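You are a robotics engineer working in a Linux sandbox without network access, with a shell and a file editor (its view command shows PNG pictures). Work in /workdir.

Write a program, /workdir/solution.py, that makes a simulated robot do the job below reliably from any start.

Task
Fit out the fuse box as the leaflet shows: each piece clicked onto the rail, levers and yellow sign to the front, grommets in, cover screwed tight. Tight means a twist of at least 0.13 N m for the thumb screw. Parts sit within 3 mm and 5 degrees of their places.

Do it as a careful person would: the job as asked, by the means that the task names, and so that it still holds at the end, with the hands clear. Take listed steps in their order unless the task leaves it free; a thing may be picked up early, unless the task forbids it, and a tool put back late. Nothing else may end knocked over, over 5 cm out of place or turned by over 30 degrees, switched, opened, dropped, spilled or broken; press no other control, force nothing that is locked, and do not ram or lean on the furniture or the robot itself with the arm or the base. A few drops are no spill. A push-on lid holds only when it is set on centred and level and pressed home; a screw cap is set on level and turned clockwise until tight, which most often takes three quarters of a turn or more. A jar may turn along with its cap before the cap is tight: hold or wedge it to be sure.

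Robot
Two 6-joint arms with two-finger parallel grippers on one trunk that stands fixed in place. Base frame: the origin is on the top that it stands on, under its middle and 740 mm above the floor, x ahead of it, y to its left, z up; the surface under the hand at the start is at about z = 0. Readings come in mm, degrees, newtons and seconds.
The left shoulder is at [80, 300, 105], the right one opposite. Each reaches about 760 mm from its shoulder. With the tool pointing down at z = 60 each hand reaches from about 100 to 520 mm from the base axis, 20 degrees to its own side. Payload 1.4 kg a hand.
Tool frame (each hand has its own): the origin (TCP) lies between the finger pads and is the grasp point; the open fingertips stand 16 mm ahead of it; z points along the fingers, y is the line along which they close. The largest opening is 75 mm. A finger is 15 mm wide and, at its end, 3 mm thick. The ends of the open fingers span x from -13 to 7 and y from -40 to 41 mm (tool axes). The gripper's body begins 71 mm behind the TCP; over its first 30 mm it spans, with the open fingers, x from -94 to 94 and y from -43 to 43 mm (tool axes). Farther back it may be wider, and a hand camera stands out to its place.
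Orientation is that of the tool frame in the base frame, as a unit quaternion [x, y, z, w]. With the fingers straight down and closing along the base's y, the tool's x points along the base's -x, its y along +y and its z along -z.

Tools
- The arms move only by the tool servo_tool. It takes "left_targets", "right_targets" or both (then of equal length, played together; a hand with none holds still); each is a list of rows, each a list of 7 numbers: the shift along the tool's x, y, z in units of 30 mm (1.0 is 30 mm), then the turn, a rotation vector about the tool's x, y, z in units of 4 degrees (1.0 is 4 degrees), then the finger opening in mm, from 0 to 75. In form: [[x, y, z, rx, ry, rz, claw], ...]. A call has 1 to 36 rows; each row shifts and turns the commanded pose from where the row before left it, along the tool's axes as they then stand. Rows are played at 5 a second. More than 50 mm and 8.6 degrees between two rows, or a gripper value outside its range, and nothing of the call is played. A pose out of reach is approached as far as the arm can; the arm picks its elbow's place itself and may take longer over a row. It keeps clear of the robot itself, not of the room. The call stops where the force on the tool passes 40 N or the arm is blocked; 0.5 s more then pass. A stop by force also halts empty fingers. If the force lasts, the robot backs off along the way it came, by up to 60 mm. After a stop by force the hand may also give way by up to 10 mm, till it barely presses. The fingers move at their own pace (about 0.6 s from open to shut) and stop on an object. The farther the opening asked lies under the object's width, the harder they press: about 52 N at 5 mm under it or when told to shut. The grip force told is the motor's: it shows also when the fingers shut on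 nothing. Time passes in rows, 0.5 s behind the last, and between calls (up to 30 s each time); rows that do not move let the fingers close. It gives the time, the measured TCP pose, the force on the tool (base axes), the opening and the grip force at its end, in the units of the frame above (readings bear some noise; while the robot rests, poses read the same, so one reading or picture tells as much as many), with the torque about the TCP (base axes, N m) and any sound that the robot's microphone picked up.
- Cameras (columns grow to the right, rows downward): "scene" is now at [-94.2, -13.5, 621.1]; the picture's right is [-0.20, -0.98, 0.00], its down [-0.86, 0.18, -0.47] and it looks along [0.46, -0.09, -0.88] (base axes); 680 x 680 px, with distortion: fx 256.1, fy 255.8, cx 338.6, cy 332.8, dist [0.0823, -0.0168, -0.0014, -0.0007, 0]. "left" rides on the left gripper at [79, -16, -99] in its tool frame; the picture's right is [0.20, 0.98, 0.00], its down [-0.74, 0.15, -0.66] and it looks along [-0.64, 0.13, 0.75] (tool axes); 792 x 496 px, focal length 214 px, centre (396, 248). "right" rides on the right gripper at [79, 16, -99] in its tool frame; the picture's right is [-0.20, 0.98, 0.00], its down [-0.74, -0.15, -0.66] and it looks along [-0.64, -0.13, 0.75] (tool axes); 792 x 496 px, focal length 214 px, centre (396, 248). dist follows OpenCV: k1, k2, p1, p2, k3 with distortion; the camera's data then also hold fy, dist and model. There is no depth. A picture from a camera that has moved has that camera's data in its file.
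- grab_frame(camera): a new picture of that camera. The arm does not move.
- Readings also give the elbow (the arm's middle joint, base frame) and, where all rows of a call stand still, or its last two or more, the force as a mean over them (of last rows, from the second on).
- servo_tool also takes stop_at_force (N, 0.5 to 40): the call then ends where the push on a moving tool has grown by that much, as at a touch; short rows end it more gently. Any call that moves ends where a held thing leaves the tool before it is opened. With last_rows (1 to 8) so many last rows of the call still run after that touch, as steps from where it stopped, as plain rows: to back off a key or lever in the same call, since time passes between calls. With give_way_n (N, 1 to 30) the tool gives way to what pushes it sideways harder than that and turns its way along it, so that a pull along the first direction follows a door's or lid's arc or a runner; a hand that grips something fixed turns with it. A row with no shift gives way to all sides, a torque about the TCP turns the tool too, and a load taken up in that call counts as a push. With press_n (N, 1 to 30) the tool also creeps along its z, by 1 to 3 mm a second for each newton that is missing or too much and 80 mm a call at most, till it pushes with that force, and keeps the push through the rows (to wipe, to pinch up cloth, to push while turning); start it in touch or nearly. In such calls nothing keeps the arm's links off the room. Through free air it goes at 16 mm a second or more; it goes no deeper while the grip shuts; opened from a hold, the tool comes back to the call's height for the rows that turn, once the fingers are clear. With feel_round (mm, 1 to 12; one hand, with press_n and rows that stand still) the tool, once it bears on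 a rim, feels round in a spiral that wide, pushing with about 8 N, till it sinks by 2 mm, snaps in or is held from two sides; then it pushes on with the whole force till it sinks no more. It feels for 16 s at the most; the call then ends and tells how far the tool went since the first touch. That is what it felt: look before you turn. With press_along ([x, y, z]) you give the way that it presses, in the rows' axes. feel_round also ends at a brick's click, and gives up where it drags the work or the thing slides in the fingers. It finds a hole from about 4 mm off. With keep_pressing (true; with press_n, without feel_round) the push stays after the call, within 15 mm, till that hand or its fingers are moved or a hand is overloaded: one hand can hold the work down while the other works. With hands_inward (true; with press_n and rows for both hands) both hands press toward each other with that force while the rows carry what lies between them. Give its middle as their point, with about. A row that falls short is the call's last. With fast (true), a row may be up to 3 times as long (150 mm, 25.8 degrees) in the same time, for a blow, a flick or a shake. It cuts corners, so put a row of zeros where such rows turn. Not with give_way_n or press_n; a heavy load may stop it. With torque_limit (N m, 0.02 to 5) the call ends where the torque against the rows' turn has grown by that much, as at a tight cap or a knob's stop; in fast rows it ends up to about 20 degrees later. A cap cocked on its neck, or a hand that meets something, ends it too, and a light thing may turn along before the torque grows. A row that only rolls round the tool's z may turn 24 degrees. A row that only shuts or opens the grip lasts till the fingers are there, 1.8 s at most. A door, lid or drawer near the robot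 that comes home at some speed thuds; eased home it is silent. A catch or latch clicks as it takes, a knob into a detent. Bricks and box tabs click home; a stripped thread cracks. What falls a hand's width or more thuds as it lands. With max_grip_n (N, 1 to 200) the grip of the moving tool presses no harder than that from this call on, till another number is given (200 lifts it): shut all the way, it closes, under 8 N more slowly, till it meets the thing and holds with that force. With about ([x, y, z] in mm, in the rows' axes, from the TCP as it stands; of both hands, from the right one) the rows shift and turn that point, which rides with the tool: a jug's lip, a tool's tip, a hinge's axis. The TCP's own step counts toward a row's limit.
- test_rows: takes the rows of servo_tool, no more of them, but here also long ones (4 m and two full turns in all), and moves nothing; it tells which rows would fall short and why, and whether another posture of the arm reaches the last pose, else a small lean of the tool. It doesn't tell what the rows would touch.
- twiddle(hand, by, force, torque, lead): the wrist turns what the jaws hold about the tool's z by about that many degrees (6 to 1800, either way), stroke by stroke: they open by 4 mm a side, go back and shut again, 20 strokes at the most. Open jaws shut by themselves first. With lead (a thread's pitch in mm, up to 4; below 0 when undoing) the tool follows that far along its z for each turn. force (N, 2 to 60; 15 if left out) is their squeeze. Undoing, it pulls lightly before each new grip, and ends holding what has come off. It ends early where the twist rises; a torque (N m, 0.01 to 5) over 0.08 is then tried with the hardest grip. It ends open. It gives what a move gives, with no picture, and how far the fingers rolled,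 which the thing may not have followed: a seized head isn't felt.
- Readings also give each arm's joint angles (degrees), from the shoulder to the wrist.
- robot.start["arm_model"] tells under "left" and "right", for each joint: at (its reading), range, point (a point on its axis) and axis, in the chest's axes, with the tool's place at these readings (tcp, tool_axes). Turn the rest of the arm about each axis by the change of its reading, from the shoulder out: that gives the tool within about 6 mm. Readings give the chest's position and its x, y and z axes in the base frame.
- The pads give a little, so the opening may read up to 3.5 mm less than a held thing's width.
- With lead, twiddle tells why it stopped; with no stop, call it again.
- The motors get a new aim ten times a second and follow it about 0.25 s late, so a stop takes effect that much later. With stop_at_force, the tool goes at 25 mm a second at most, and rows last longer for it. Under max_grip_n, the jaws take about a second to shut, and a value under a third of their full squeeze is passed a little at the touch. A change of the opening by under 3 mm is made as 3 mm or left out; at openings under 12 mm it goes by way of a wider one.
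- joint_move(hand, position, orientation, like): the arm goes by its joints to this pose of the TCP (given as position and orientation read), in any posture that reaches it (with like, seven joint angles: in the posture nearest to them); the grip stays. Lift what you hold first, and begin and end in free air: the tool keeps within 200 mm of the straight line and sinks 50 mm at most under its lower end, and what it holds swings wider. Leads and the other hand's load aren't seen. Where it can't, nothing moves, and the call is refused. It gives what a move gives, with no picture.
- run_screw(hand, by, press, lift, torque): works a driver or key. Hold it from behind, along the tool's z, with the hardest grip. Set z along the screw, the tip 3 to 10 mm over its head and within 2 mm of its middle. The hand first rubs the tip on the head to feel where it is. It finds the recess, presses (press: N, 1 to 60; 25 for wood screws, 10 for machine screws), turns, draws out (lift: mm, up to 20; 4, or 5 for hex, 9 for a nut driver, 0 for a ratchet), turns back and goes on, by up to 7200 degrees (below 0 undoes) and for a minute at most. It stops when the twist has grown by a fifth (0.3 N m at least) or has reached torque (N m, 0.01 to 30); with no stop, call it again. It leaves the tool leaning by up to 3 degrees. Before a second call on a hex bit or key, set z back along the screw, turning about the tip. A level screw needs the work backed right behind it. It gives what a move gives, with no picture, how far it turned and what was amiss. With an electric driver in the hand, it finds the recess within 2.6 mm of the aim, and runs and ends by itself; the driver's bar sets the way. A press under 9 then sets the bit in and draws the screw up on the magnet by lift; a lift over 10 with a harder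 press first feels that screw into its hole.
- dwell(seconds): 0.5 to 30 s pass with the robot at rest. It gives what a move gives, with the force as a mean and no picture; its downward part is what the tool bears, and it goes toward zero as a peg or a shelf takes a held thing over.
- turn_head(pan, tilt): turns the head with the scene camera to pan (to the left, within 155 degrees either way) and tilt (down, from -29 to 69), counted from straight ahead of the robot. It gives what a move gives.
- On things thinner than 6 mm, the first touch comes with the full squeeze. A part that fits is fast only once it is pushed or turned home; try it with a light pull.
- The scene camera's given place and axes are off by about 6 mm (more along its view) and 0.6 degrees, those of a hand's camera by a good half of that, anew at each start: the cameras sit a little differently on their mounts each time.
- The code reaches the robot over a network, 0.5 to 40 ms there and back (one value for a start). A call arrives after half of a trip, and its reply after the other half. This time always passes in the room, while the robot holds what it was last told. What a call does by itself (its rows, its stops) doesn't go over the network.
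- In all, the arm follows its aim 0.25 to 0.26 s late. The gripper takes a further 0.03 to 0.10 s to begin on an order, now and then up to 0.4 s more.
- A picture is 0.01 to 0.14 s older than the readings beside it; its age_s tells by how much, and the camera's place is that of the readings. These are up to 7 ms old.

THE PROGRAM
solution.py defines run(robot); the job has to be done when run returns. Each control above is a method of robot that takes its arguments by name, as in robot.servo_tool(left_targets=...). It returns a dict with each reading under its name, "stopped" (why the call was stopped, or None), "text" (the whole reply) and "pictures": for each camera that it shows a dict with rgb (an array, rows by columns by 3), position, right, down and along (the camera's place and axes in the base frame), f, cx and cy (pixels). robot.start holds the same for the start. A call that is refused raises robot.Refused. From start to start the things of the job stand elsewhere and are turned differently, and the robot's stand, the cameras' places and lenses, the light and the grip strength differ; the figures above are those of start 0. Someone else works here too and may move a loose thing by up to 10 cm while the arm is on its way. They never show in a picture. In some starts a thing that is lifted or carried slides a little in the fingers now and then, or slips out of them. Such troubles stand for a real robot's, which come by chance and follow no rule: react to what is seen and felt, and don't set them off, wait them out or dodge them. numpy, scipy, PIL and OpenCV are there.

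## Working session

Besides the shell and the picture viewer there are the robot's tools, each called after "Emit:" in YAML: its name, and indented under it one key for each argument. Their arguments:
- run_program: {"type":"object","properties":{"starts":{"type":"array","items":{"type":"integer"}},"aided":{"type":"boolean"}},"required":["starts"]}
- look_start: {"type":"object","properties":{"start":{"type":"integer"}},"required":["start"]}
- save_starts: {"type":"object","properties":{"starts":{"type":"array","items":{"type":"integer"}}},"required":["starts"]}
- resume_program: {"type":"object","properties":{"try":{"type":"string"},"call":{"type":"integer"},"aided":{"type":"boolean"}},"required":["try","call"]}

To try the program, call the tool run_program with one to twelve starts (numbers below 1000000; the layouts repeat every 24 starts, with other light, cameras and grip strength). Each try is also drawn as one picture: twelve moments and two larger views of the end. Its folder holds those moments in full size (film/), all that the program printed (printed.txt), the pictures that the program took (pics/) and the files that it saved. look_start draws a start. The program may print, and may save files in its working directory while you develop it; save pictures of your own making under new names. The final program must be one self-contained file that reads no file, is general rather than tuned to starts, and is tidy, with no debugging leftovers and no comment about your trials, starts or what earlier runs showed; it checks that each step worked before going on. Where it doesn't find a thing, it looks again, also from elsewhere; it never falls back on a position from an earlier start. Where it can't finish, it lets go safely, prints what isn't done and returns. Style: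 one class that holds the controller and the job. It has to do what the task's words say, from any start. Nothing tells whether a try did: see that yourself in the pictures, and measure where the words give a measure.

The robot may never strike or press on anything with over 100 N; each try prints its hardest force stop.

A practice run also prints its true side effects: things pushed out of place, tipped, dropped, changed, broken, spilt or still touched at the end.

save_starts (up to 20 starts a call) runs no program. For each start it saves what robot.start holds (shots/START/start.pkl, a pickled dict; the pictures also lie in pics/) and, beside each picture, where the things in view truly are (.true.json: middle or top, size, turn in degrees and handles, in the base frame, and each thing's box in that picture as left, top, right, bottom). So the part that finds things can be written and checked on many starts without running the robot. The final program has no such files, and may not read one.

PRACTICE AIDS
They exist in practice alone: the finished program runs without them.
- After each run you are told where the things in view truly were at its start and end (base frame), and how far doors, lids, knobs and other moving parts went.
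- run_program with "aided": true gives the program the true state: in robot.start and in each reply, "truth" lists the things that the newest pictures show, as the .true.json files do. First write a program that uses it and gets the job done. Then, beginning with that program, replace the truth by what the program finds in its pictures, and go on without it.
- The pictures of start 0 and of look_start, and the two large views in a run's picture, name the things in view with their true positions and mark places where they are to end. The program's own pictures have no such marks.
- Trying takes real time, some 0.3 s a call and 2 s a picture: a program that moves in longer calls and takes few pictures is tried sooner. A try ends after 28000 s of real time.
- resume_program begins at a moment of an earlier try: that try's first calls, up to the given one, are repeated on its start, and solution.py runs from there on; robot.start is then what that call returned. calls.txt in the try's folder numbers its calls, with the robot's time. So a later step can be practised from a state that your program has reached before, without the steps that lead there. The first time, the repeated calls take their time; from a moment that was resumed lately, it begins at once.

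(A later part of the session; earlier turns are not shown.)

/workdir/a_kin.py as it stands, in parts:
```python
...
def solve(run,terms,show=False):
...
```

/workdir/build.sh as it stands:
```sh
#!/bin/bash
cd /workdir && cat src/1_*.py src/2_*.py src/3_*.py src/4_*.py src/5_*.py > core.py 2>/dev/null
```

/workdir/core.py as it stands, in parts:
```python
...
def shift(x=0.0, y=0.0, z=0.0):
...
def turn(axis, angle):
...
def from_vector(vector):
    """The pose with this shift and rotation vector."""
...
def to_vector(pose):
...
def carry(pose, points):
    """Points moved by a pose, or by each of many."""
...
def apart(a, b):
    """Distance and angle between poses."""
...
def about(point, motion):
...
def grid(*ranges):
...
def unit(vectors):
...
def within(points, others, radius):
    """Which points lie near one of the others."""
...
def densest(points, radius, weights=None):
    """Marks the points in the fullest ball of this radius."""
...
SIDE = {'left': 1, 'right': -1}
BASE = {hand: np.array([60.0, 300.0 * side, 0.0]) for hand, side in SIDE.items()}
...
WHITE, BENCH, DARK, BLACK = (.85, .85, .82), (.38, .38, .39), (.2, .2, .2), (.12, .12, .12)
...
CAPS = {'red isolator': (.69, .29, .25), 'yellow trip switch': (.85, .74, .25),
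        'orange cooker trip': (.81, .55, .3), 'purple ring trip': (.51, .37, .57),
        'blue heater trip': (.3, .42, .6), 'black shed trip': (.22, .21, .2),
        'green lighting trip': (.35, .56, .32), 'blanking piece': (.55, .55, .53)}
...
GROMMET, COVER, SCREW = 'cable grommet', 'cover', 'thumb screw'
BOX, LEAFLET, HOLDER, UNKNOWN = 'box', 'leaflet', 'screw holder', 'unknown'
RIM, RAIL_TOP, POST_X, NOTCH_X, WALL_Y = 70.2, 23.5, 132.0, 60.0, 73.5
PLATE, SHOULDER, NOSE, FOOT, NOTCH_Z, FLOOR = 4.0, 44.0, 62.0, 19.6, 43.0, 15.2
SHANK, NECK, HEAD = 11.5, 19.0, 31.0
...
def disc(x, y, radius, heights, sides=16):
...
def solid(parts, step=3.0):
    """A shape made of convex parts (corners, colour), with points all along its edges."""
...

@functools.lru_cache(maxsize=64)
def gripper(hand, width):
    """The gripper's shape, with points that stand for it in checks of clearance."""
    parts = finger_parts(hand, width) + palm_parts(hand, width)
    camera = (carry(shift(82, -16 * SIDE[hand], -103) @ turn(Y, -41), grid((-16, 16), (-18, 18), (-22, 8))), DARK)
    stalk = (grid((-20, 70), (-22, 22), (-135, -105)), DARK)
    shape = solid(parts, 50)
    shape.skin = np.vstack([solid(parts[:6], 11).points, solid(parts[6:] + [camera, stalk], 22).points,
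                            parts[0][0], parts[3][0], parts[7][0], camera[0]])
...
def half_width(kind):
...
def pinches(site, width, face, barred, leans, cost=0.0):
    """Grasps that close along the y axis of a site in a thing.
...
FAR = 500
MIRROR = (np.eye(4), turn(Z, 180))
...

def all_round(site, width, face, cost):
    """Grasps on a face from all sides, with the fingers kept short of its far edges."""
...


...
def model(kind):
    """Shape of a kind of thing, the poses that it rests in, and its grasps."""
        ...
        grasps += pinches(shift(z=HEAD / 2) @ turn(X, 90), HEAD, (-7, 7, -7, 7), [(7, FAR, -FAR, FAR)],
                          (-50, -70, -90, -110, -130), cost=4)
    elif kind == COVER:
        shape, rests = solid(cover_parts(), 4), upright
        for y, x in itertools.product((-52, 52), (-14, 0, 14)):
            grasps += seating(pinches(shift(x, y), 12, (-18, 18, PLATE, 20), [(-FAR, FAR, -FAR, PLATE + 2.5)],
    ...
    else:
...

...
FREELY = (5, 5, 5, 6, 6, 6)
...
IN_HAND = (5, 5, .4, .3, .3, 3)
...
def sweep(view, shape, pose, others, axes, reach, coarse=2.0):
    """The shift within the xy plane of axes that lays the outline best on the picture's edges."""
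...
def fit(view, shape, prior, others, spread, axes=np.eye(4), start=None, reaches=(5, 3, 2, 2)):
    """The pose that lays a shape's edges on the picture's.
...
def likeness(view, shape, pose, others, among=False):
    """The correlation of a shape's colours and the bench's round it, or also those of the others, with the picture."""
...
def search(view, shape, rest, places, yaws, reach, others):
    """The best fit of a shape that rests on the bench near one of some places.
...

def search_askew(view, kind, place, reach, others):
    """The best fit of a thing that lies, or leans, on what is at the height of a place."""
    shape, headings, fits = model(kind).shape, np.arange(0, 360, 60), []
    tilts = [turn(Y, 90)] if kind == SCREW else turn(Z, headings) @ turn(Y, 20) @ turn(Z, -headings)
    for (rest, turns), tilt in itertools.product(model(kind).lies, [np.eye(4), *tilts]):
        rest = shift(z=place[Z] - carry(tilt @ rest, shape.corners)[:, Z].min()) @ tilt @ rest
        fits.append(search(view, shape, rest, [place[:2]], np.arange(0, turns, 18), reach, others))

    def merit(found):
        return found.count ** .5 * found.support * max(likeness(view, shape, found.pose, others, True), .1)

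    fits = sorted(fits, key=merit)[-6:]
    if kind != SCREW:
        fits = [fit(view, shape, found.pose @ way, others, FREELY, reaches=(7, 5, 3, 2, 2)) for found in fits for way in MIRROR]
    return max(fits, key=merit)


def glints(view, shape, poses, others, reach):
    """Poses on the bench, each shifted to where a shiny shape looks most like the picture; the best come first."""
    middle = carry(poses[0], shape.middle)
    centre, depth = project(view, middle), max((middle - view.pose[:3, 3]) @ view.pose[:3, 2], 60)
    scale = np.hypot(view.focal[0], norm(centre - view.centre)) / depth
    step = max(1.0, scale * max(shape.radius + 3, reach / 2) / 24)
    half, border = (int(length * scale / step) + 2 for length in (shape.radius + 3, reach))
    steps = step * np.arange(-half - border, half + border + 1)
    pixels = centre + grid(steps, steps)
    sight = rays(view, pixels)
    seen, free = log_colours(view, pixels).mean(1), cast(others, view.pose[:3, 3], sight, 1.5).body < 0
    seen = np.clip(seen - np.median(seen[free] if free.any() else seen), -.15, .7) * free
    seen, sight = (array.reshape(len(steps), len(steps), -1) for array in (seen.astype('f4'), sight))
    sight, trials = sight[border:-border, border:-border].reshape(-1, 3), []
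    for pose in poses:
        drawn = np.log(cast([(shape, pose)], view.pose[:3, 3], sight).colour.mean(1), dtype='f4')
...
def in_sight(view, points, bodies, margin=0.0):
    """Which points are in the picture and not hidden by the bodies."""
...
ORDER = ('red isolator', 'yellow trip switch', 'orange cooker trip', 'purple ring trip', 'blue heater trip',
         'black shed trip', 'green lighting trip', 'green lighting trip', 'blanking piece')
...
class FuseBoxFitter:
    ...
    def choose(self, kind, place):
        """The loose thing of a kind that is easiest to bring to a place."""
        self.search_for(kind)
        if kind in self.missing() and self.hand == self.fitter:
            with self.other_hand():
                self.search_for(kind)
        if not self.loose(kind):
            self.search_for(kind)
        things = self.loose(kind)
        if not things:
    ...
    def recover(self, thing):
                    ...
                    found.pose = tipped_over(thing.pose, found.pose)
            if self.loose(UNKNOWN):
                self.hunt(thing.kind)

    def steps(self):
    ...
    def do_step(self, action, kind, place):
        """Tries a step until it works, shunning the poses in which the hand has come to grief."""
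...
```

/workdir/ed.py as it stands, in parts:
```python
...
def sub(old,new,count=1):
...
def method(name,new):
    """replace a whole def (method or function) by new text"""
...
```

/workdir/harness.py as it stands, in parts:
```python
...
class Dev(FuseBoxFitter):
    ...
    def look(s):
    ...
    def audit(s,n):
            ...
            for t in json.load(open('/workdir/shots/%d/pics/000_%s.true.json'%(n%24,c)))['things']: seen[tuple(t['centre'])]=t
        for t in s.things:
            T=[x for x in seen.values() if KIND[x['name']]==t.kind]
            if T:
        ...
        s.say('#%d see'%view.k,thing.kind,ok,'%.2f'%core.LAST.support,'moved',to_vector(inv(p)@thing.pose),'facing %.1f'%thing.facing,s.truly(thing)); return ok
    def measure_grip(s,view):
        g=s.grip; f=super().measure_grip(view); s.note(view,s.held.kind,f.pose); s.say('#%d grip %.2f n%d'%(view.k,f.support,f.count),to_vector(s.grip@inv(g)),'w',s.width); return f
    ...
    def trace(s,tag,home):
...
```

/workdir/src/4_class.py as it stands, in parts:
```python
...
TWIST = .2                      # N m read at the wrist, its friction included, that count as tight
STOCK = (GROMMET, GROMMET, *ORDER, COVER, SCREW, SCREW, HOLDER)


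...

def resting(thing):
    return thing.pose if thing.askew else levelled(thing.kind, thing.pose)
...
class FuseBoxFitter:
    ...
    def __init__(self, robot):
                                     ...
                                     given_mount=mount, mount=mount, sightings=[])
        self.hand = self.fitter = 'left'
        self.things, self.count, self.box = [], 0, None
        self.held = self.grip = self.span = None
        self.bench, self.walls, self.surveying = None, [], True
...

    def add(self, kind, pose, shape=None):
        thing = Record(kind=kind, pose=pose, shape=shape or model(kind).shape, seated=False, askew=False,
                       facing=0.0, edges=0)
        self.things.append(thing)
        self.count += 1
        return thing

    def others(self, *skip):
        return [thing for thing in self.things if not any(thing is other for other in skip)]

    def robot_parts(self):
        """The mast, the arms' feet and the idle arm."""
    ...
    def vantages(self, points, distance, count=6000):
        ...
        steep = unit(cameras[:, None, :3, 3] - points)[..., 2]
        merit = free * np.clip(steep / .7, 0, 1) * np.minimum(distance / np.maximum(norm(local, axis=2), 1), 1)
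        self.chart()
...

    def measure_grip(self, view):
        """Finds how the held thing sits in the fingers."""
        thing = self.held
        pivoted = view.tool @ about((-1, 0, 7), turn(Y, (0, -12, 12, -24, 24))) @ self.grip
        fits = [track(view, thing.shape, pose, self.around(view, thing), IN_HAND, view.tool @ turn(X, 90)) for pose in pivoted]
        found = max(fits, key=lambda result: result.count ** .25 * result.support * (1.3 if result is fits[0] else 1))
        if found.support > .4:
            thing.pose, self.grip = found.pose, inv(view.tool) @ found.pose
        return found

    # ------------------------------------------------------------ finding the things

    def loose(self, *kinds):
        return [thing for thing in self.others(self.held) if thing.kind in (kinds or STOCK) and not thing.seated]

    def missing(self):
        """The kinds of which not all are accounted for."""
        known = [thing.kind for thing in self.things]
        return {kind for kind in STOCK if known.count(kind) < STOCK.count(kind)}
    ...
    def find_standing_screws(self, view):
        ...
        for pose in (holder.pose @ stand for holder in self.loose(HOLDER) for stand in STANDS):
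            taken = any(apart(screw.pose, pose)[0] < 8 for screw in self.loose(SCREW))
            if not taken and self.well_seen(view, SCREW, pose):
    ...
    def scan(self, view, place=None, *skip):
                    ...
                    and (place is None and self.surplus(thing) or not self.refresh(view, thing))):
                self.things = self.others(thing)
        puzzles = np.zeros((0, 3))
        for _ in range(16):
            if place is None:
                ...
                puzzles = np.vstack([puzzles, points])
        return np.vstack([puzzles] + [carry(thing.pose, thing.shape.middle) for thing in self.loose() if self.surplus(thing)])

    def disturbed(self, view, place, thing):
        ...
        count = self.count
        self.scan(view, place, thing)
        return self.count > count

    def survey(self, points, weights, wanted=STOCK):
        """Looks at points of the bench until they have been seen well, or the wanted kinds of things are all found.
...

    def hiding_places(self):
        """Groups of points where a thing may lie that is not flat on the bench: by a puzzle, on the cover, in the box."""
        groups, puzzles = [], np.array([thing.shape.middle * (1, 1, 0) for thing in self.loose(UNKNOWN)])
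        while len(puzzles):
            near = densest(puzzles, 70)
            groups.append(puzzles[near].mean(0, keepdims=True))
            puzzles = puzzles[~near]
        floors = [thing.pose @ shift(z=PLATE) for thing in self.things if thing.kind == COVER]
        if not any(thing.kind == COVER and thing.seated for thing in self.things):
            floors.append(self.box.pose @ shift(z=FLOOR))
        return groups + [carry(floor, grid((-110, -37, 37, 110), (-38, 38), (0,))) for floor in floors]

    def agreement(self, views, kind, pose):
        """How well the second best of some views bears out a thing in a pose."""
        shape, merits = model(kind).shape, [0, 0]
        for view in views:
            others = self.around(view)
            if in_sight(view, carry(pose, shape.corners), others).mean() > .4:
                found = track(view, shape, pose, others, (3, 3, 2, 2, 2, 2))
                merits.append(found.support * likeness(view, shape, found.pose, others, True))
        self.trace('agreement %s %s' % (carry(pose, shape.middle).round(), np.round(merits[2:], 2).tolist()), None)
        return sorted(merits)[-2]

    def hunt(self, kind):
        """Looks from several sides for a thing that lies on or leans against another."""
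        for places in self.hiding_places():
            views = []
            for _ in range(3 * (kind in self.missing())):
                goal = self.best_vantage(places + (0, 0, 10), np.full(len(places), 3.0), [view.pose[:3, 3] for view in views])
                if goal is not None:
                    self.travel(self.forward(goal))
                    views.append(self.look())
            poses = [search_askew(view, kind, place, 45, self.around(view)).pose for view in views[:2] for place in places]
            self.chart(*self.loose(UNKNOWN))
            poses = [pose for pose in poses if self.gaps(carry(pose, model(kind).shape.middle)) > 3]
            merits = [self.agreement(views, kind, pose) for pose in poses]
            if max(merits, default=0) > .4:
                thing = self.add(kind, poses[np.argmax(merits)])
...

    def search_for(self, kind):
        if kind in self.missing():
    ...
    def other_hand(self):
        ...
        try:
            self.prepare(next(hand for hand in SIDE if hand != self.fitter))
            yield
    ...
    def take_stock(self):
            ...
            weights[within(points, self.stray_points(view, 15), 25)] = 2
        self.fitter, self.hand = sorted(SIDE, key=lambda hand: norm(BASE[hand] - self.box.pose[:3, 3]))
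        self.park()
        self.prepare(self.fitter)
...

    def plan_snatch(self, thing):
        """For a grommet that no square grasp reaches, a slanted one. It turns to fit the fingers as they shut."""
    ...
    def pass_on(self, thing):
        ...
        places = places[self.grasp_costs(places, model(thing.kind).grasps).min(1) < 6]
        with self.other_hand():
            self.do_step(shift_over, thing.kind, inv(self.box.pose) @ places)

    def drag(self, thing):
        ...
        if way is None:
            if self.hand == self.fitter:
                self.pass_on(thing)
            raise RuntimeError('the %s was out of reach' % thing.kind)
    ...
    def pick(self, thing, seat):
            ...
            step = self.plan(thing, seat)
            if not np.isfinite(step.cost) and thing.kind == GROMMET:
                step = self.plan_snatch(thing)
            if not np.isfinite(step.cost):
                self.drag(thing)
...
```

View /workdir/v/a.png

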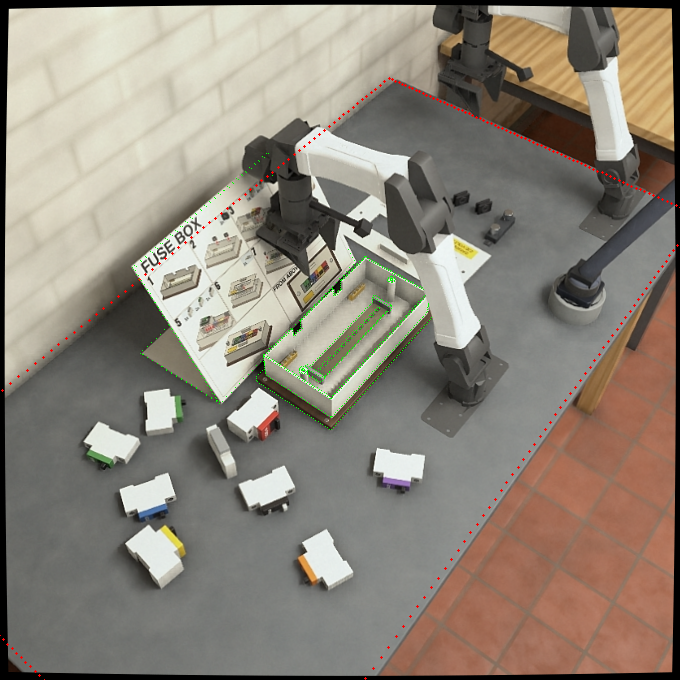

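```bash
cd /workdir && cat > e2.py <<'E'
from ed import *
# B
sub('''STOCK = (GROMMET, GROMMET, *ORDER, COVER, SCREW, SCREW, HOLDER)
''','''SMALL = (GROMMET, GROMMET, *ORDER, SCREW, SCREW)
STOCK = (*SMALL, COVER, HOLDER)
''')
sub('''def resting(thing):''','''def centre_of(thing):
    return carry(thing.pose, thing.shape.middle)


def resting(thing):''')
method('add','''
    def add(self, kind, pose, shape=None):
        """Enters a thing in the map. A small one takes the place of any that was thought to be on its spot."""
        thing = Record(kind=kind, pose=pose, shape=shape or model(kind).shape, seated=False, askew=False,
                       facing=0.0, edges=0)
        twins = [other for other in self.loose(*SMALL)
                 if kind in SMALL and norm(centre_of(other) - centre_of(thing)) < (21 if other.kind == kind else 15)]
        self.things = self.others(*twins) + [thing]
        self.count += 1
        return thing
''')
sub("taken = any(apart(screw.pose, pose)[0] < 8 for screw in self.loose(SCREW))","taken = any(apart(screw.pose, pose)[0] < 8 and screw.pose[Z, Z] > .7 for screw in self.loose(SCREW))")
sub("[carry(thing.pose, thing.shape.middle) for thing in self.loose() if self.surplus(thing)]","[centre_of(thing) for thing in self.loose() if self.surplus(thing)]")
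sub('''        self.scan(view, place, thing)
        return self.count > count''','''        self.scan(view, place, thing)
        if not any(other is thing for other in self.things):
            raise RuntimeError('the %s is not as it was thought to be' % thing.kind)
        return self.count > count''')
sub('''        with self.other_hand():
            self.do_step(shift_over''','''        with self.other_hand(), contextlib.suppress(LookupError):
            self.do_step(shift_over''')
sub('''            if self.hand == self.fitter:
                self.pass_on(thing)''','''            if self.hand == self.fitter and norm(centre_of(thing) - BASE[self.helper]) < 720:
                self.pass_on(thing)''')
sub("self.prepare(next(hand for hand in SIDE if hand != self.fitter))","self.prepare(self.helper)")
sub("self.hand = self.fitter = 'left'","self.hand, self.fitter, self.helper = 'left', 'left', 'right'")
sub('''        self.fitter, self.hand = sorted(SIDE, key=lambda hand: norm(BASE[hand] - self.box.pose[:3, 3]))
''','''        self.fitter, self.helper = sorted(SIDE, key=lambda hand: norm(BASE[hand] - self.box.pose[:3, 3]))
        self.hand = self.helper
''')
# C
method('measure_grip','''
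    def measure_grip(self, view):
        """Finds how the held thing sits in the fingers. It may have slid or pivoted between them."""
        def merit(found):
            way, angle = apart(view.tool, found.pose @ inv(self.grip))
            return found.count ** .25 * found.support / (1 + .3 * (angle > 6) + min(way, 10) / 60)

        thing, axes = self.held, view.tool @ turn(X, 90)
        others, pivoted = self.around(view, thing), about((-1, 0, 7), turn(Y, (0, -12, 12, -24, 24)))
        fits = [track(view, thing.shape, pose, others, IN_HAND, axes) for pose in view.tool @ pivoted @ self.grip]
        if thing.kind == SCREW:
            fits += [fit(view, thing.shape, view.tool @ self.grip, others, IN_HAND, axes, start, (3, 2, 2))
                     for start in view.tool @ shift(*grid(range(-6, 7, 3), (0,), range(-6, 7, 3)).T) @ self.grip]
        best = max(fits, key=merit)
        if best.support > .4:
            thing.pose, self.grip = best.pose, inv(view.tool) @ best.pose
        return best
''')
# D
sub('''                          (-50, -70, -90, -110, -130), cost=4)
    elif kind == COVER''','''                          (-50, -70, -90, -110, -130), cost=4)
        grasps += pinches(np.eye(4), 18.6, head, [(-FAR, FAR, HEAD - 2, FAR), (7.5, FAR, -FAR, FAR)],
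                          (-128, -135, -142), cost=5)
    elif kind == COVER''')
sub('''        merit = free * np.clip(steep / .7, 0, 1) * np.minimum(distance / np.maximum(norm(local, axis=2), 1), 1)''',
'''        far = np.maximum(norm(local, axis=2), 1)
        merit = free * np.clip(steep / .7, 0, 1) * np.minimum(distance / far, np.minimum(far / 165, 1))''')
E
python e2.py && ./build.sh && sed -i "s/^        for t in s.things:\n            t.askew//" harness.py && python - <<'E'
import re
s=open('/workdir/harness.py').read()
s=s.replace("        for t in s.things:\n            t.askew=getattr","        s.helper=[h for h in SIDE if h!=s.fitter][0]\n        for t in s.things:\n            t.askew=getattr")
open('/workdir/harness.py','w').write(s)
E
cat > t_sg3.py <<'E'
from off import *
cases=pickle.load(open('sg.pkl','rb')); shape=model(SCREW).shape; out=[]
for run,k,prior,grip,sup,g in cases:
    v=load(run,k); O=bodies(v,(SCREW,v.tool@grip)); s=object.__new__(FuseBoxFitter); s.around=lambda *a:O
    s.held=Record(kind=SCREW,shape=shape,pose=None); s.grip=prior; t=time.time(); f=s.measure_grip(v)
    d=lambda G:(carry(G,(0,0,15))-carry(prior,(0,0,15)))[[0,2]]
    if norm(d(grip)-d(s.grip))>.7: print(run,k,'old %.2f'%sup,d(grip),'new %.2f'%f.support,d(s.grip),'%.1fs'%(time.time()-t))
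print(len(cases))
E
python t_sg3.py
```

```text
53:47 84 old 0.61 [-1.7  2.3] new 0.66 [ 0.4 -0.4] 2.6s
55:77 103 old 0.54 [ 4.1 -8.6] new 0.78 [-2.2 -1.4] 2.2s
55:77 104 old 0.51 [ 4.2 -8.9] new 0.82 [-2.8 -0.7] 1.6s
55:77 105 old 0.56 [ 4.1 -9. ] new 0.80 [-2.2 -1.4] 1.6s
55:77 106 old 0.49 [ 4.8 -9.5] new 0.83 [-2.5 -1. ] 1.6s
55:77 107 old 0.55 [ 4.6 -9.4] new 0.74 [-1.8 -1.6] 1.6s
55:77 108 old 0.54 [ 5.  -9.9] new 0.81 [-3.4 -0.3] 1.7s
55:77 109 old 0.53 [  5.5 -10.7] new 0.80 [-2.5 -1.2] 1.6s
55:77 110 old 0.49 [  2.4 -18.6] new 0.71 [-2.4 -1.2] 1.6s
55:77 111 old 0.35 [  2.7 -20.5] new 0.70 [-2.  -1.7] 1.8s
55:77 112 old 0.39 [  0.1 -20.5] new 0.71 [-2.2 -1.4] 1.8s
55:77 113 old 0.30 [ -2.5 -19.2] new 0.73 [-2.2 -1.4] 1.6s
55:77 114 old 0.32 [  0.2 -22.2] new 0.74 [-2.3 -1.4] 1.7s
55:77 115 old 0.62 [-0.4 -5.1] new 0.75 [-2.5 -1. ] 2.0s
55:82 105 old 0.82 [3.1 0.1] new 0.89 [-0.7  4.1] 1.8s
55:82 107 old 0.78 [-0.1  0.6] new 0.82 [ 1.4 -0.9] 1.8s
41:1 89 old 0.72 [-1.7  1.3] new 0.77 [ 0.5 -0.9] 2.2s
41:11 99 old 0.62 [-2.1 -0.2] new 0.64 [ 1.  -3.9] 1.8s
41:13 93 old 0.88 [ 1.4 -3.3] new 0.90 [ 1.  -2.6] 1.9s
41:18 103 old 0.70 [-0.2 -0.2] new 0.80 [ 1.4 -3.5] 2.3s
49
```

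```bash
cd /workdir && cat > e2.py <<'E'
from ed import *
sub("min(way, 10) / 60","min(way, 10) / 30")
method('search_askew','''
def search_askew(view, kind, place, reach, others):
    """The best few fits of a thing that lies or leans, any way up, on what is at the height of a place."""
    shape, ups, fits = model(kind).shape, grid(*[np.arange(-2, 3)] * 3), []
    ups = ups[(abs(ups).max(1) == 2) & (ups @ (5, 1, 0) >= 0) & ((ups[:, Y] == 0) | (kind != SCREW))]
    for up in ups[ups.min(1) >= 0] if kind == GROMMET else ups:
        rest = from_vector([0, 0, 0, *Rotation.align_vectors((0, 0, 1), up)[0].as_rotvec(degrees=True)])
        rest = shift(z=place[Z] - carry(rest, shape.corners)[:, Z].min()) @ rest
        fits.append(search(view, shape, rest, [place[:2]], np.arange(0, 360, 18), reach, others))

    def merit(found):
        return -found.count ** .5 * found.support * max(likeness(view, shape, found.pose, others, True), .1)

    fits = [fit(view, shape, found.pose @ way, others, FREELY, reaches=(7, 5, 3, 2, 2))
            for found in sorted(fits, key=merit)[:8] for way in MIRROR[:1 + (kind in CAPS)]]
    return sorted(fits, key=merit)[:4]


def triangulate(views, shape, pose, bodies):
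    """Corrects a pose found in the first of some views, above all its depth, by the others."""
    sight = unit(carry(pose, shape.middle) - views[0].pose[:3, 3])
    pose = max(shift(*np.outer(sight, np.arange(-54, 30, 4))) @ pose,
               key=lambda pose: sum(sweep(view, shape, pose, others, view.pose, 4)[0]
                                    for view, others in zip(views[1:], bodies[1:])))
    for reach in (7, 5, 4, 3):
        fits = [fit(view, shape, pose, others, FREELY, reaches=(reach,)) for view, others in zip(views, bodies)]
        frame = pose @ fits[0].pivot
        step = np.linalg.solve(sum(found.information for found in fits), sum(
            found.information @ to_vector(inv(frame) @ found.pose @ found.pivot) for found in fits))
        pose = frame @ from_vector(step) @ inv(fits[0].pivot)
    return pose
''')
E
python e2.py && ./build.sh && cat > t_ask3.py <<'E'
from off import *
from t_vox import CASES
def agree(V,kind,pose):
    shape=model(kind).shape; M=[]
    for v in V:
        O=bodies(v)
        if in_sight(v, carry(pose, shape.corners), O).mean() > .2:
            f=track(v, shape, pose, O, (3,3,2,2,2,2)); M.append('%.2f*%.2f'%(f.support,likeness(v,shape,f.pose,O,True)))
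    return ' '.join(M)
if __name__=='__main__':
  for name in sys.argv[1:]:
    run,ks,true,kind=CASES[name]; V=[load(run,k) for k in ks]; shape=model(kind).shape; true=np.array(true,float)
    place=true+(-25,20,0); place[2]=FLOOR if name[:2]=='75' else RIM+4 if name=='51' else 0
    for i,v in enumerate(V[:3]):
        t=time.time(); W=V[i:]+V[:i]; B=[bodies(w) for w in W]
        F=search_askew(v,kind,place,45,B[0]); t1=time.time()-t
        for f in F[:3]:
            p=triangulate(W,shape,f.pose,B)
            print(name,v.k,'%.0fs %.0fs'%(t1,time.time()-t),'d%.0f>%.0f'%tuple(norm(carry(x,shape.middle)-true) for x in (f.pose,p)),'up',p[2,:3],'|',agree(W,kind,p),flush=True)
E
(python t_ask3.py 75a 75b 51 > a.txt &  python t_ask3.py 76 52 77 > b.txt; wait; cat a.txt b.txt)
```

```text
75a 83 14s 15s d24>34 up [-0.1  0.4 -0.9] | 0.94*0.25 0.05*-0.04 0.73*-0.01
75a 83 14s 16s d24>34 up [ 0.1 -0.4 -0.9] | 0.94*0.25 0.05*-0.04 0.73*-0.01
75a 83 14s 17s d33>42 up [-0.6 -0.5 -0.6] | 0.37*0.38 0.13*0.27 0.22*0.30
75a 84 29s 29s d4>5 up [ 0.   0.7 -0.7] | 0.85*0.48 0.68*0.38 0.72*0.39
75a 84 29s 30s d4>4 up [ 0.  -0.7 -0.7] | 0.85*0.48 0.66*0.44 0.73*0.39
75a 84 29s 31s d3>17 up [-0.1 -0.4 -0.9] | 0.39*0.51 0.18*0.40 0.27*0.54
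75a 85 28s 29s d5>5 up [-0.  -0.7 -0.7] | 0.66*0.44 0.72*0.39 0.85*0.48
75a 85 28s 30s d5>5 up [ 0.   0.7 -0.7] | 0.68*0.38 0.72*0.39 0.85*0.48
75a 85 28s 30s d38>38 up [ 0.7 -0.7  0.1] | 0.14*0.33 0.32*0.23 0.09*0.09
75b 113 31s 31s d5>4 up [ 0.  -0.7 -0.7] | 0.81*0.42 0.70*0.53 0.80*0.71
75b 113 31s 33s d6>4 up [ 0.   0.7 -0.7] | 0.83*0.36 0.75*0.52 0.80*0.70
75b 113 31s 34s d26>17 up [-0.9 -0.1 -0.4] | 0.41*0.68 0.17*0.35 0.36*0.70
75b 114 27s 27s d5>4 up [ 0.   0.7 -0.7] | 0.75*0.52 0.80*0.70 0.83*0.36
75b 114 27s 29s d5>4 up [-0.  -0.7 -0.7] | 0.70*0.53 0.79*0.71 0.81*0.42
75b 114 27s 30s d33>35 up [-0.7  0.7  0. ] | 0.37*0.49 0.30*0.69 0.10*0.26
75b 115 24s 24s d57>52 up [-0.7 -0.7 -0. ] | 0.69*0.80 0.10*0.08 0.08*0.19
75b 115 24s 25s d57>55 up [ 0.8  0.7 -0. ] | 0.69*0.80 0.09*0.09 0.08*0.20
75b 115 24s 26s d35>36 up [-0.7  0.6  0.3] | 0.40*0.63 0.14*0.17 0.26*0.50
51 23 11s 11s d5>2 up [ 1. -0. -0.] | 0.91*0.86 0.83*0.75
51 23 11s 12s d19>9 up [ 0.8 -0.1  0.6] | 0.92*0.65 0.53*0.55
51 23 11s 13s d17>9 up [ 0.4  0.  -0.9] | 0.66*0.75 0.34*0.53
51 24 5s 6s d73>85 up [ 1.  0. -0.] | 0.14*0.33 0.48*0.19 0.74*0.19
51 24 5s 7s d64>62 up [0.9 0.  0.5] | 0.11*0.27 0.49*0.16 0.61*0.24
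51 24 5s 9s d68>66 up [ 0.5  0.  -0.9] | 0.11*0.16 0.57*0.08 0.45*0.22
51 25 11s 12s d4>2 up [1. 0. 0.] | 0.89*0.76 0.92*0.88
51 25 11s 12s d19>10 up [0.8 0.  0.6] | 0.81*0.62 0.70*0.81
51 25 11s 13s d9>2 up [ 1.  -0.  -0.2] | 0.82*0.75 0.89*0.77
76 34 24s 24s d10>4 up [ 1. -0. -0.] | 0.86*0.91 0.87*0.89 0.75*0.83 0.77*0.85
76 34 24s 25s d5>24 up [ 0.7 -0.7 -0. ] | 0.55*0.74 0.26*0.63 0.25*0.67 0.36*0.64
76 34 24s 26s d8>8 up [ 0.9 -0.3 -0. ] | 0.67*0.90 0.23*0.79 0.39*0.78 0.32*0.75
76 35 20s 21s d6>7 up [ 1.  -0.2 -0. ] | 0.44*0.85 0.50*0.80 0.42*0.80 0.70*0.90
76 35 20s 22s d6>7 up [-1.   0.2 -0. ] | 0.43*0.82 0.43*0.75 0.41*0.76 0.66*0.87
76 35 20s 23s d23>8 up [ 0.7 -0.6  0.2] | 0.26*0.72 0.23*0.75 0.16*0.71 0.34*0.86
76 36 20s 21s d11>4 up [ 1. -0. -0.] | 0.75*0.83 0.77*0.85 0.86*0.91 0.87*0.89
76 36 20s 21s d13>4 up [-1.  0. -0.] | 0.63*0.78 0.72*0.79 0.80*0.87 0.85*0.87
76 36 20s 22s d26>27 up [-0.4  0.4 -0.8] | 0.37*0.65 0.10*0.41 0.10*0.56 0.08*0.42
52 45 16s 16s d10>12 up [-0.9  0.3  0. ] | 0.37*0.64 0.16*0.70 0.29*0.71
52 45 16s 17s d11>9 up [ 0.9 -0.3  0. ] | 0.51*0.67 0.15*0.72 0.22*0.65
52 45 16s 18s d14>12 up [ 0. -0. -1.] | 0.17*0.65 0.29*0.60 0.21*0.48
52 46 23s 23s d6>1 up [-1.  -0.   0.3] | 1.00*0.94 0.91*0.74 0.75*0.78
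52 46 23s 24s d6>2 up [1.  0.  0.2] | 0.93*0.93 0.75*0.62 0.49*0.77
52 46 23s 25s d6>1 up [ 0.9 -0.   0.3] | 0.94*0.93 0.72*0.62 0.71*0.78
52 47 27s 27s d26>40 up [-0.5 -0.9 -0. ] | 0.25*0.66 0.06*0.12 0.08*0.47
52 47 27s 28s d26>41 up [0.5 0.9 0. ] | 0.25*0.67 0.06*0.09 0.09*0.48
52 47 27s 29s d47>36 up [ 0.6  0.6 -0.6] | 0.20*0.78 0.08*0.35 0.04*0.05
77 118 10s 11s d8>18 up [ 0. -0.  1.] | 0.84*0.61 0.73*0.71 0.66*0.62 0.60*0.56
77 118 10s 12s d2>1 up [-0.  0. -1.] | 0.75*0.43 0.78*0.33 0.62*0.42 0.56*0.41
77 118 10s 14s d2>2 up [ 0.3 -0.1 -0.9] | 0.68*0.46 0.37*0.38 0.46*0.37 0.30*0.43
77 119 9s 10s d42>71 up [ 0.7 -0.  -0.7] | 0.57*0.81 0.15*0.80 0.27*0.79
77 119 9s 12s d49>70 up [ 0.7 -0.   0.7] | 0.17*0.74 0.29*0.84
77 119 9s 13s d5>1 up [ 0. -0. -1.] | 0.79*0.34 0.62*0.43 0.58*0.42 0.71*0.43
77 120 13s 13s d10>18 up [-0. -0.  1.] | 0.65*0.63 0.63*0.56 0.86*0.62 0.73*0.71
77 120 13s 14s d5>0 up [ 0. -0. -1.] | 0.60*0.42 0.64*0.42 0.78*0.42 0.78*0.33
77 120 13s 15s d37>64 up [ 0.7 -0.   0.7] | 0.59*0.85 0.27*0.87 0.68*0.93 0.35*0.74
```

```bash
cd /workdir && cat > e2.py <<'E'
from ed import *
method('hiding_places','''
    def hiding_places(self):
        """Where a thing may lie that is not flat on the bench, the likeliest places first.

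        These are the puzzles and, once a thing has been lost, the box, the cover and the other things round that spot.
        """
        points = [centre_of(thing) for thing in self.loose(UNKNOWN)]
        places, points = [], np.reshape(points, (-1, 3))
        while len(points):
            near = densest(points, 70)
            places.append(points[near].mean(0))
            points = points[~near]
        if self.lost is not None:
            points = [self.lost] + [centre_of(thing) for thing in self.loose(*SMALL)]
            for thing in self.things:
                if thing.kind in (BOX, COVER):
                    points += list(carry(thing.pose, grid((-110, -37, 37, 110), (-38, 38), (0,))))
            bonus = 100 * (np.arange(len(places) + len(points)) < len(places))
            points, places = np.array(places + points) * (1, 1, 0), []
            for point in points[np.argsort(norm((points - self.lost)[:, :2], axis=1) - bonus)]:
                places += [point] * (not within([point], places, 30)[0])
        self.chart(*self.loose(UNKNOWN), floor=0)
        around = cells(np.reshape(places, (-1, 1, 3)) + disc(0, 0, 15, (0,)))
        return np.c_[np.reshape(places, (-1, 3))[:, :2], self.heights[around[..., 0], around[..., 1], 0].min(1, initial=99)]
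''')
method('agreement','''
    def agreement(self, views, kind, pose):
        """How well the second best of some views bears out a thing in a pose; not at all where there is no room for it."""
        shape, supports = model(kind).shape, [0, 0]
        if (self.gaps(carry(pose, model(kind).skin)) < -5).mean() > .15:
            return 0
        for view in views:
            others = self.around(view)
            if in_sight(view, carry(pose, shape.corners), others).mean() > .25:
                found = track(view, shape, pose, others, (3, 3, 2, 2, 2, 2))
                supports.append(found.support * (likeness(view, shape, found.pose, others, True) > .3))
        self.trace('agreement %s %s' % (carry(pose, shape.middle).round(), np.round(supports[2:], 2).tolist()), None)
        return sorted(supports)[-2]

    def views_of(self, place):
        """Views of a place from several sides."""
        points, views = place + grid((-30, 0, 30), (-30, 0, 30), (15,)), []
        for _ in range(4):
            goal = self.best_vantage(points, np.ones(len(points)), [view.pose[:3, 3] for view in views])
            if goal is not None:
                with contextlib.suppress(RuntimeError):
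                    self.travel(self.forward(goal))
                    views.append(self.look())
        return views
''')
method('hunt','''
    def hunt(self, kind, most):
        """Looks in up to so many places for a missing thing that lies on or leans against another."""
        shape = model(kind).shape
        for place in self.hiding_places()[:most * (kind in self.missing() and kind in SMALL)]:
            self.trace('hunt %s' % place, None)
            views = self.views_of(place)
            self.chart(*self.loose(UNKNOWN), floor=0)
            for _ in range(min(3, len(views)) * (len(views) > 1)):
                bodies = [self.around(view) for view in views]
                poses = [triangulate(views, shape, found.pose, bodies)
                         for found in search_askew(views[0], kind, place, 45, bodies[0])]
                merits = [self.agreement(views, kind, pose) for pose in poses]
                if max(merits) > .62:
                    thing = self.add(kind, poses[np.argmax(merits)])
                    thing.askew = True
                    self.things = self.others(*[other for other in self.loose(UNKNOWN)
                                                if norm(centre_of(other) - centre_of(thing)) < 90])
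                    for view in views:
                        self.check_facing(view, thing)
                    return
                views.append(views.pop(0))
''')
method('search_for','''
    def search_for(self, kind, places):
        """If a thing of this kind is missing, looks for it all over the bench and then in so many hiding places."""
        if kind in self.missing():
            points = self.bench_points(30, 10)
            self.survey(points, 1.0 * (norm(points - BASE[self.hand], axis=1) < 800), [kind])
            self.hunt(kind, places)
''')
sub('''        self.search_for(kind)
        if kind in self.missing() and self.hand == self.fitter:
            with self.other_hand():
                self.search_for(kind)
        if not self.loose(kind):
            self.search_for(kind)
''','''        self.search_for(kind, 7)
        if kind in self.missing() and self.hand == self.fitter:
            with self.other_hand():
                self.search_for(kind, 2)
        if not self.loose(kind):
            self.search_for(kind, 3)
''')
sub('''            self.things = self.others(thing)
            points, known = self.bench_points(30, 10), self.others()
            self.survey(points, 1.0 * (norm((points - thing.pose[:3, 3])[:, :2], axis=1) < 150), [thing.kind])''',
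'''            self.things, self.lost = self.others(thing), centre_of(thing)
            points, known = self.bench_points(30, 10), self.others()
            self.survey(points, 1.0 * (norm((points - self.lost)[:, :2], axis=1) < 150), [thing.kind])''')
sub('''            if self.loose(UNKNOWN):
                self.hunt(thing.kind)
''','''            self.hunt(thing.kind, 2)
''')
sub("self.held = self.grip = self.span = None","self.held = self.grip = self.span = self.lost = None")
E
python e2.py && ./build.sh && sed -i "s/        s.helper=\[h/        s.lost=s.__dict__.get('lost'); s.helper=[h/" harness.py && cat > t_drop.py <<'E'
from off import *
"""plausible resting poses in the box, and whether they can be grasped"""
def settle_pose(s,kind,xy,rng):
    m=model(kind); mid=m.shape.middle; skin=np.vstack([solid([(p,WHITE) for p in m.shape.parts if np.ptp(p,axis=0).min()>1],4).points,m.shape.corners])-mid
    def height(R,xy):
        P=skin@np.swapaxes(R,-1,-2); P[...,:2]+=xy[:,None]; c=cells(P); return (s.heights[c[...,0],c[...,1],0]-P[...,2]).max(1)
    R=Rotation.random(random_state=rng).as_matrix(); h=height(R[None],xy[None])[0]
    for it in range(70):
        Rs=Rotation.from_rotvec(rng.normal(0,.05,(30,3))).as_matrix()@R; X_=xy+rng.normal(0,1.2,(30,2)); H=height(Rs,X_)+.3*norm(X_-xy,axis=1)+.05
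        k=H.argmin()
        if H[k]<h: R,xy=Rs[k],X_[k]; h=height(R[None],xy[None])[0]
    p=shift(*xy,h); p[:3,:3]=R; return p@shift(*-mid)
if __name__=='__main__':
    run,state,kind,n=sys.argv[1],sys.argv[2],{'n':ORDER[3],'w':ORDER[1],'g':GROMMET,'b':ORDER[8]}[sys.argv[3]],int(sys.argv[4])
    s=offline(run,state); s.fitter=s.hand; rng=np.random.default_rng(1); thing=s.loose(kind)[0]; out=[]
    for i in range(n):
        s.chart(thing,floor=0); xy=carry(s.box.pose,(rng.uniform(-130,130),rng.uniform(-70,70),0))[:2]
        thing.pose=settle_pose(s,kind,xy,rng); thing.askew=True; s.chart(thing); G=model(kind).grasps; st=symmetries(kind,thing.pose)
        c=min(s.grasp_costs(st,G).min(),s.grasp_costs(st,G,9).min()+5); L=inv(s.box.pose)@thing.pose
        out.append((thing.pose,c)); print(carry(L,thing.shape.middle).round(),'up',L[2,:3],'%.1f'%c)
    pickle.dump(out,open('drops_%s_%s.pkl'%(state,sys.argv[3]),'wb')); print(np.mean([np.isfinite(c) for _,c in out]))
E
python t_drop.py 55:75 s3 n 30
```

```text
[ 1. 53. 51.] up [ 0.4 -0.6 -0.7] inf
[ 69. -70.  80.] up [ 1.  -0.1 -0.2] 3.4
[-83. -24.  34.] up [-0.9  0.1 -0.3] 10.0
[-88. -32.  37.] up [-1.   0.1  0.3] 4.8
[-7. 20. 53.] up [-0.6  0.8 -0.2] 3.2
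[-48.  44.  53.] up [-0.6 -0.8  0. ] 3.3
[ 83. -55.  50.] up [-0. -0.  1.] 5.0
[-104.  -31.   45.] up [-0.6 -0.2 -0.7] inf
[101.  50.  48.] up [ 0.2 -0.2 -1. ] inf
[-108.   16.   53.] up [-0.6  0.2  0.8] 2.5
[ 77. -33.  93.] up [0.9 0.  0.4] 2.3
[-72.  67. 110.] up [-0.  1. -0.] 2.2
[-123.    4.   64.] up [-0.2  0.2  1. ] 2.5
[-43.  45.  53.] up [-0.6  0.8 -0.1] 4.2
[110.  65.  78.] up [1.  0.1 0. ] 2.7
[14. 48. 85.] up [ 1.  -0.1  0.2] 2.6
[129. -19.  59.] up [-0.5  0.2  0.9] 2.8
[103.  40.  74.] up [-0.6  0.5 -0.6] inf
[-59.  -1.  33.] up [-1. -0. -0.] 2.1
[-5. 48. 76.] up [ 1.   0.1 -0.1] 2.6
[-110.   24.   45.] up [-0.9 -0.4 -0.3] 5.8
[-1. 36. 58.] up [ 0.6 -0.6 -0.6] inf
[106.  36.  66.] up [0.5 0.6 0.6] inf
[-36. -27.  31.] up [ 1.  -0.2 -0.1] 3.5
[ 2.  1. 62.] up [ 0.6  0.8 -0. ] 3.6
[-43.  16.  33.] up [-1. -0.  0.] 2.8
[83. 50. 94.] up [ 0.7 -0.2  0.7] 1.7
[-19. -45.  47.] up [-0.7 -0.   0.8] 3.3
[65. 64. 78.] up [ 1.   0.1 -0.1] 3.9
[ 38. -27. 114.] up [-0.4 -0.1  0.9] 2.1
0.8
```

```bash
cd /workdir && cat > e2.py <<'E'
from ed import *
sub('''def all_round(site''','''@functools.lru_cache
def side_grasps(half):
    """Grasps on the flat sides of a piece, near its rim, from all round."""
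    return [grasp for x, z in ((-28, 14), (0, 14), (28, 14), (-28, 34), (28, 34), (0, 50))
            for grasp in pinches(turn(Z, 90), 2 * half, (x - 11, x + 11, z - 10, z + 10), [], range(-180, 180, 15))]


def all_round(site''')
method('plan_snatch','''
    def slanted_grasps(self, thing):
        """Grasps that the arm can reach, not square to a thing. It turns to fit the fingers as they shut."""
        start, middle, size = resting(thing), thing.shape.middle, np.ptp(thing.shape.corners, axis=0)
        heading, lean, roll, depth, rise = self.random.uniform((-40, 0, 0, 8, 0), (40, 60, 360, 14, 7), (400000, 5)).T
        tools = shift(z=rise) @ self.leaning(carry(start, middle), heading, lean, roll) @ shift(z=-depth)
        tools, grasps = inv(start) @ tools[self.inverse(tools)[1] > 3.5], []
        for tool in tools[abs(tools[:, :3, Y]).max(1) > .7][:10000]:
            axis = abs(tool[:3, Y]).argmax()
            slant = Rotation.align_vectors(np.eye(3)[axis] * np.sign(tool[axis, Y]), tool[:3, Y])[0].as_rotvec(degrees=True)
            held = about(middle, from_vector([0, 0, 0, *slant])) @ tool
            grasps.append(Record(pose=tool, held=held @ shift(y=carry(inv(held), middle)[Y]), width=size[axis],
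                                 cost=norm(slant) / 2))
        return grasps

    def plan_snatch(self, thing):
        """Any grasp at all on a thing for which there is no plan, so as to set it down somewhere better."""
        self.chart(thing)
        start, grasps, play = resting(thing), [], 12
        if thing.kind == GROMMET:
            grasps, play = self.slanted_grasps(thing), 26
        elif thing.askew:
            grasps = model(thing.kind).grasps + (side_grasps(half_width(thing.kind)) if thing.kind in CAPS else [])
        if not grasps:
            return Record(cost=np.inf)
        costs = self.grasp_costs(start[None], grasps, play)[0]
        grasp = grasps[costs.argmin()]
        return Record(cost=costs.min(), grasp=grasp, start=start, target=None, final=False,
                      opening=round(grasp.width) + play)
''')
sub('''            if not np.isfinite(step.cost) and thing.kind == GROMMET:''','''            if not np.isfinite(step.cost):''')
E
python e2.py && ./build.sh && python - <<'E'
s=open('/workdir/t_drop.py').read()
s=s.replace("out.append((thing.pose,c)); print(carry(L,thing.shape.middle).round(),'up',L[2,:3],'%.1f'%c)","""c2=c if np.isfinite(c) else s.plan_snatch(thing).cost; out.append((thing.pose,c2))
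        if not np.isfinite(c): print(carry(L,thing.shape.middle).round(),'up',L[2,:3],'%.1f'%c2)""")
open('/workdir/t_drop.py','w').write(s)
E
(for a in "s3 n 40" "s2 w 30" ; do echo $a; python t_drop.py 55:75 $a; done > a.txt & for a in "s7 n 40" "stock g 30"; do echo $a; python t_drop.py 55:72 $a; done > b.txt; wait; cat a.txt b.txt)
```

```text
s3 n 40
[ 1. 53. 51.] up [ 0.4 -0.6 -0.7] inf
[-104.  -31.   45.] up [-0.6 -0.2 -0.7] inf
[101.  50.  48.] up [ 0.2 -0.2 -1. ] 3.9
[103.  40.  74.] up [-0.6  0.5 -0.6] 2.0
[-1. 36. 58.] up [ 0.6 -0.6 -0.6] 2.3
[106.  36.  66.] up [0.5 0.6 0.6] inf
0.925
s2 w 30
[-4. 41. 50.] up [-0.  -0.7 -0.7] 2.6
[-78. -15.  51.] up [ 0.  0. -1.] 1.2
[-96. -33.  50.] up [-0.6 -0.1 -0.8] inf
[103.  41.  82.] up [ 0.8 -0.3 -0.6] 4.4
[96. 58. 96.] up [-0.   0.1 -1. ] 1.2
[-35. -30.  62.] up [0.3 1.  0.1] 1.7
[13. -8. 56.] up [ 0.  -0.2 -1. ] 1.4
[-17. -31.  56.] up [ 0. -1. -0.] 1.2
0.9666666666666667
s7 n 40
stock g 30
[-4. 49. 22.] up [ 0. -1.  0.] 19.9
[-112.  -44.   22.] up [ 0.  1. -0.] inf
[-46.  47.  32.] up [-1.  0.  0.] 5.6
[ 78. -50.  28.] up [ 0. -0.  1.] 15.6
[-122.  -37.   32.] up [-1.  0. -0.] 18.7
[104.  49.  28.] up [ 0. -0. -1.] 11.0
[-127.   19.   29.] up [-0.  0. -1.] 16.7
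[ 80. -40.  22.] up [-0. -1. -0.] 3.5
[-125.   28.   27.] up [-0.   0.9  0.5] 20.4
[-49.  39.  22.] up [-0.  1. -0.] 2.9
[ 9. 50. 29.] up [ 0. -0.  1.] 4.1
[125. -19.  29.] up [ 0. -0.  1.] inf
[91. 56. 29.] up [ 0.  0. -1.] 6.7
[-113.   15.   35.] up [-0.9 -0.4  0.3] 11.5
[10. 41. 22.] up [-0. -1. -0.] 2.3
[95. 30. 35.] up [0.8 0.  0.6] 3.4
[86. 48. 22.] up [ 0. -1.  0.] 5.7
[-11. -50.  23.] up [-0.   1.   0.1] 10.1
[62. 60. 32.] up [ 1. -0.  0.] 4.6
0.9333333333333333Traceback (most recent call last):
  File "/workdir/t_drop.py", line 15, in <module>
    s=offline(run,state); s.fitter=s.hand; rng=np.random.default_rng(1); thing=s.loose(kind)[0]; out=[]
                                                                               ~~~~~~~~~~~~~^^^
IndexError: list index out of range
```

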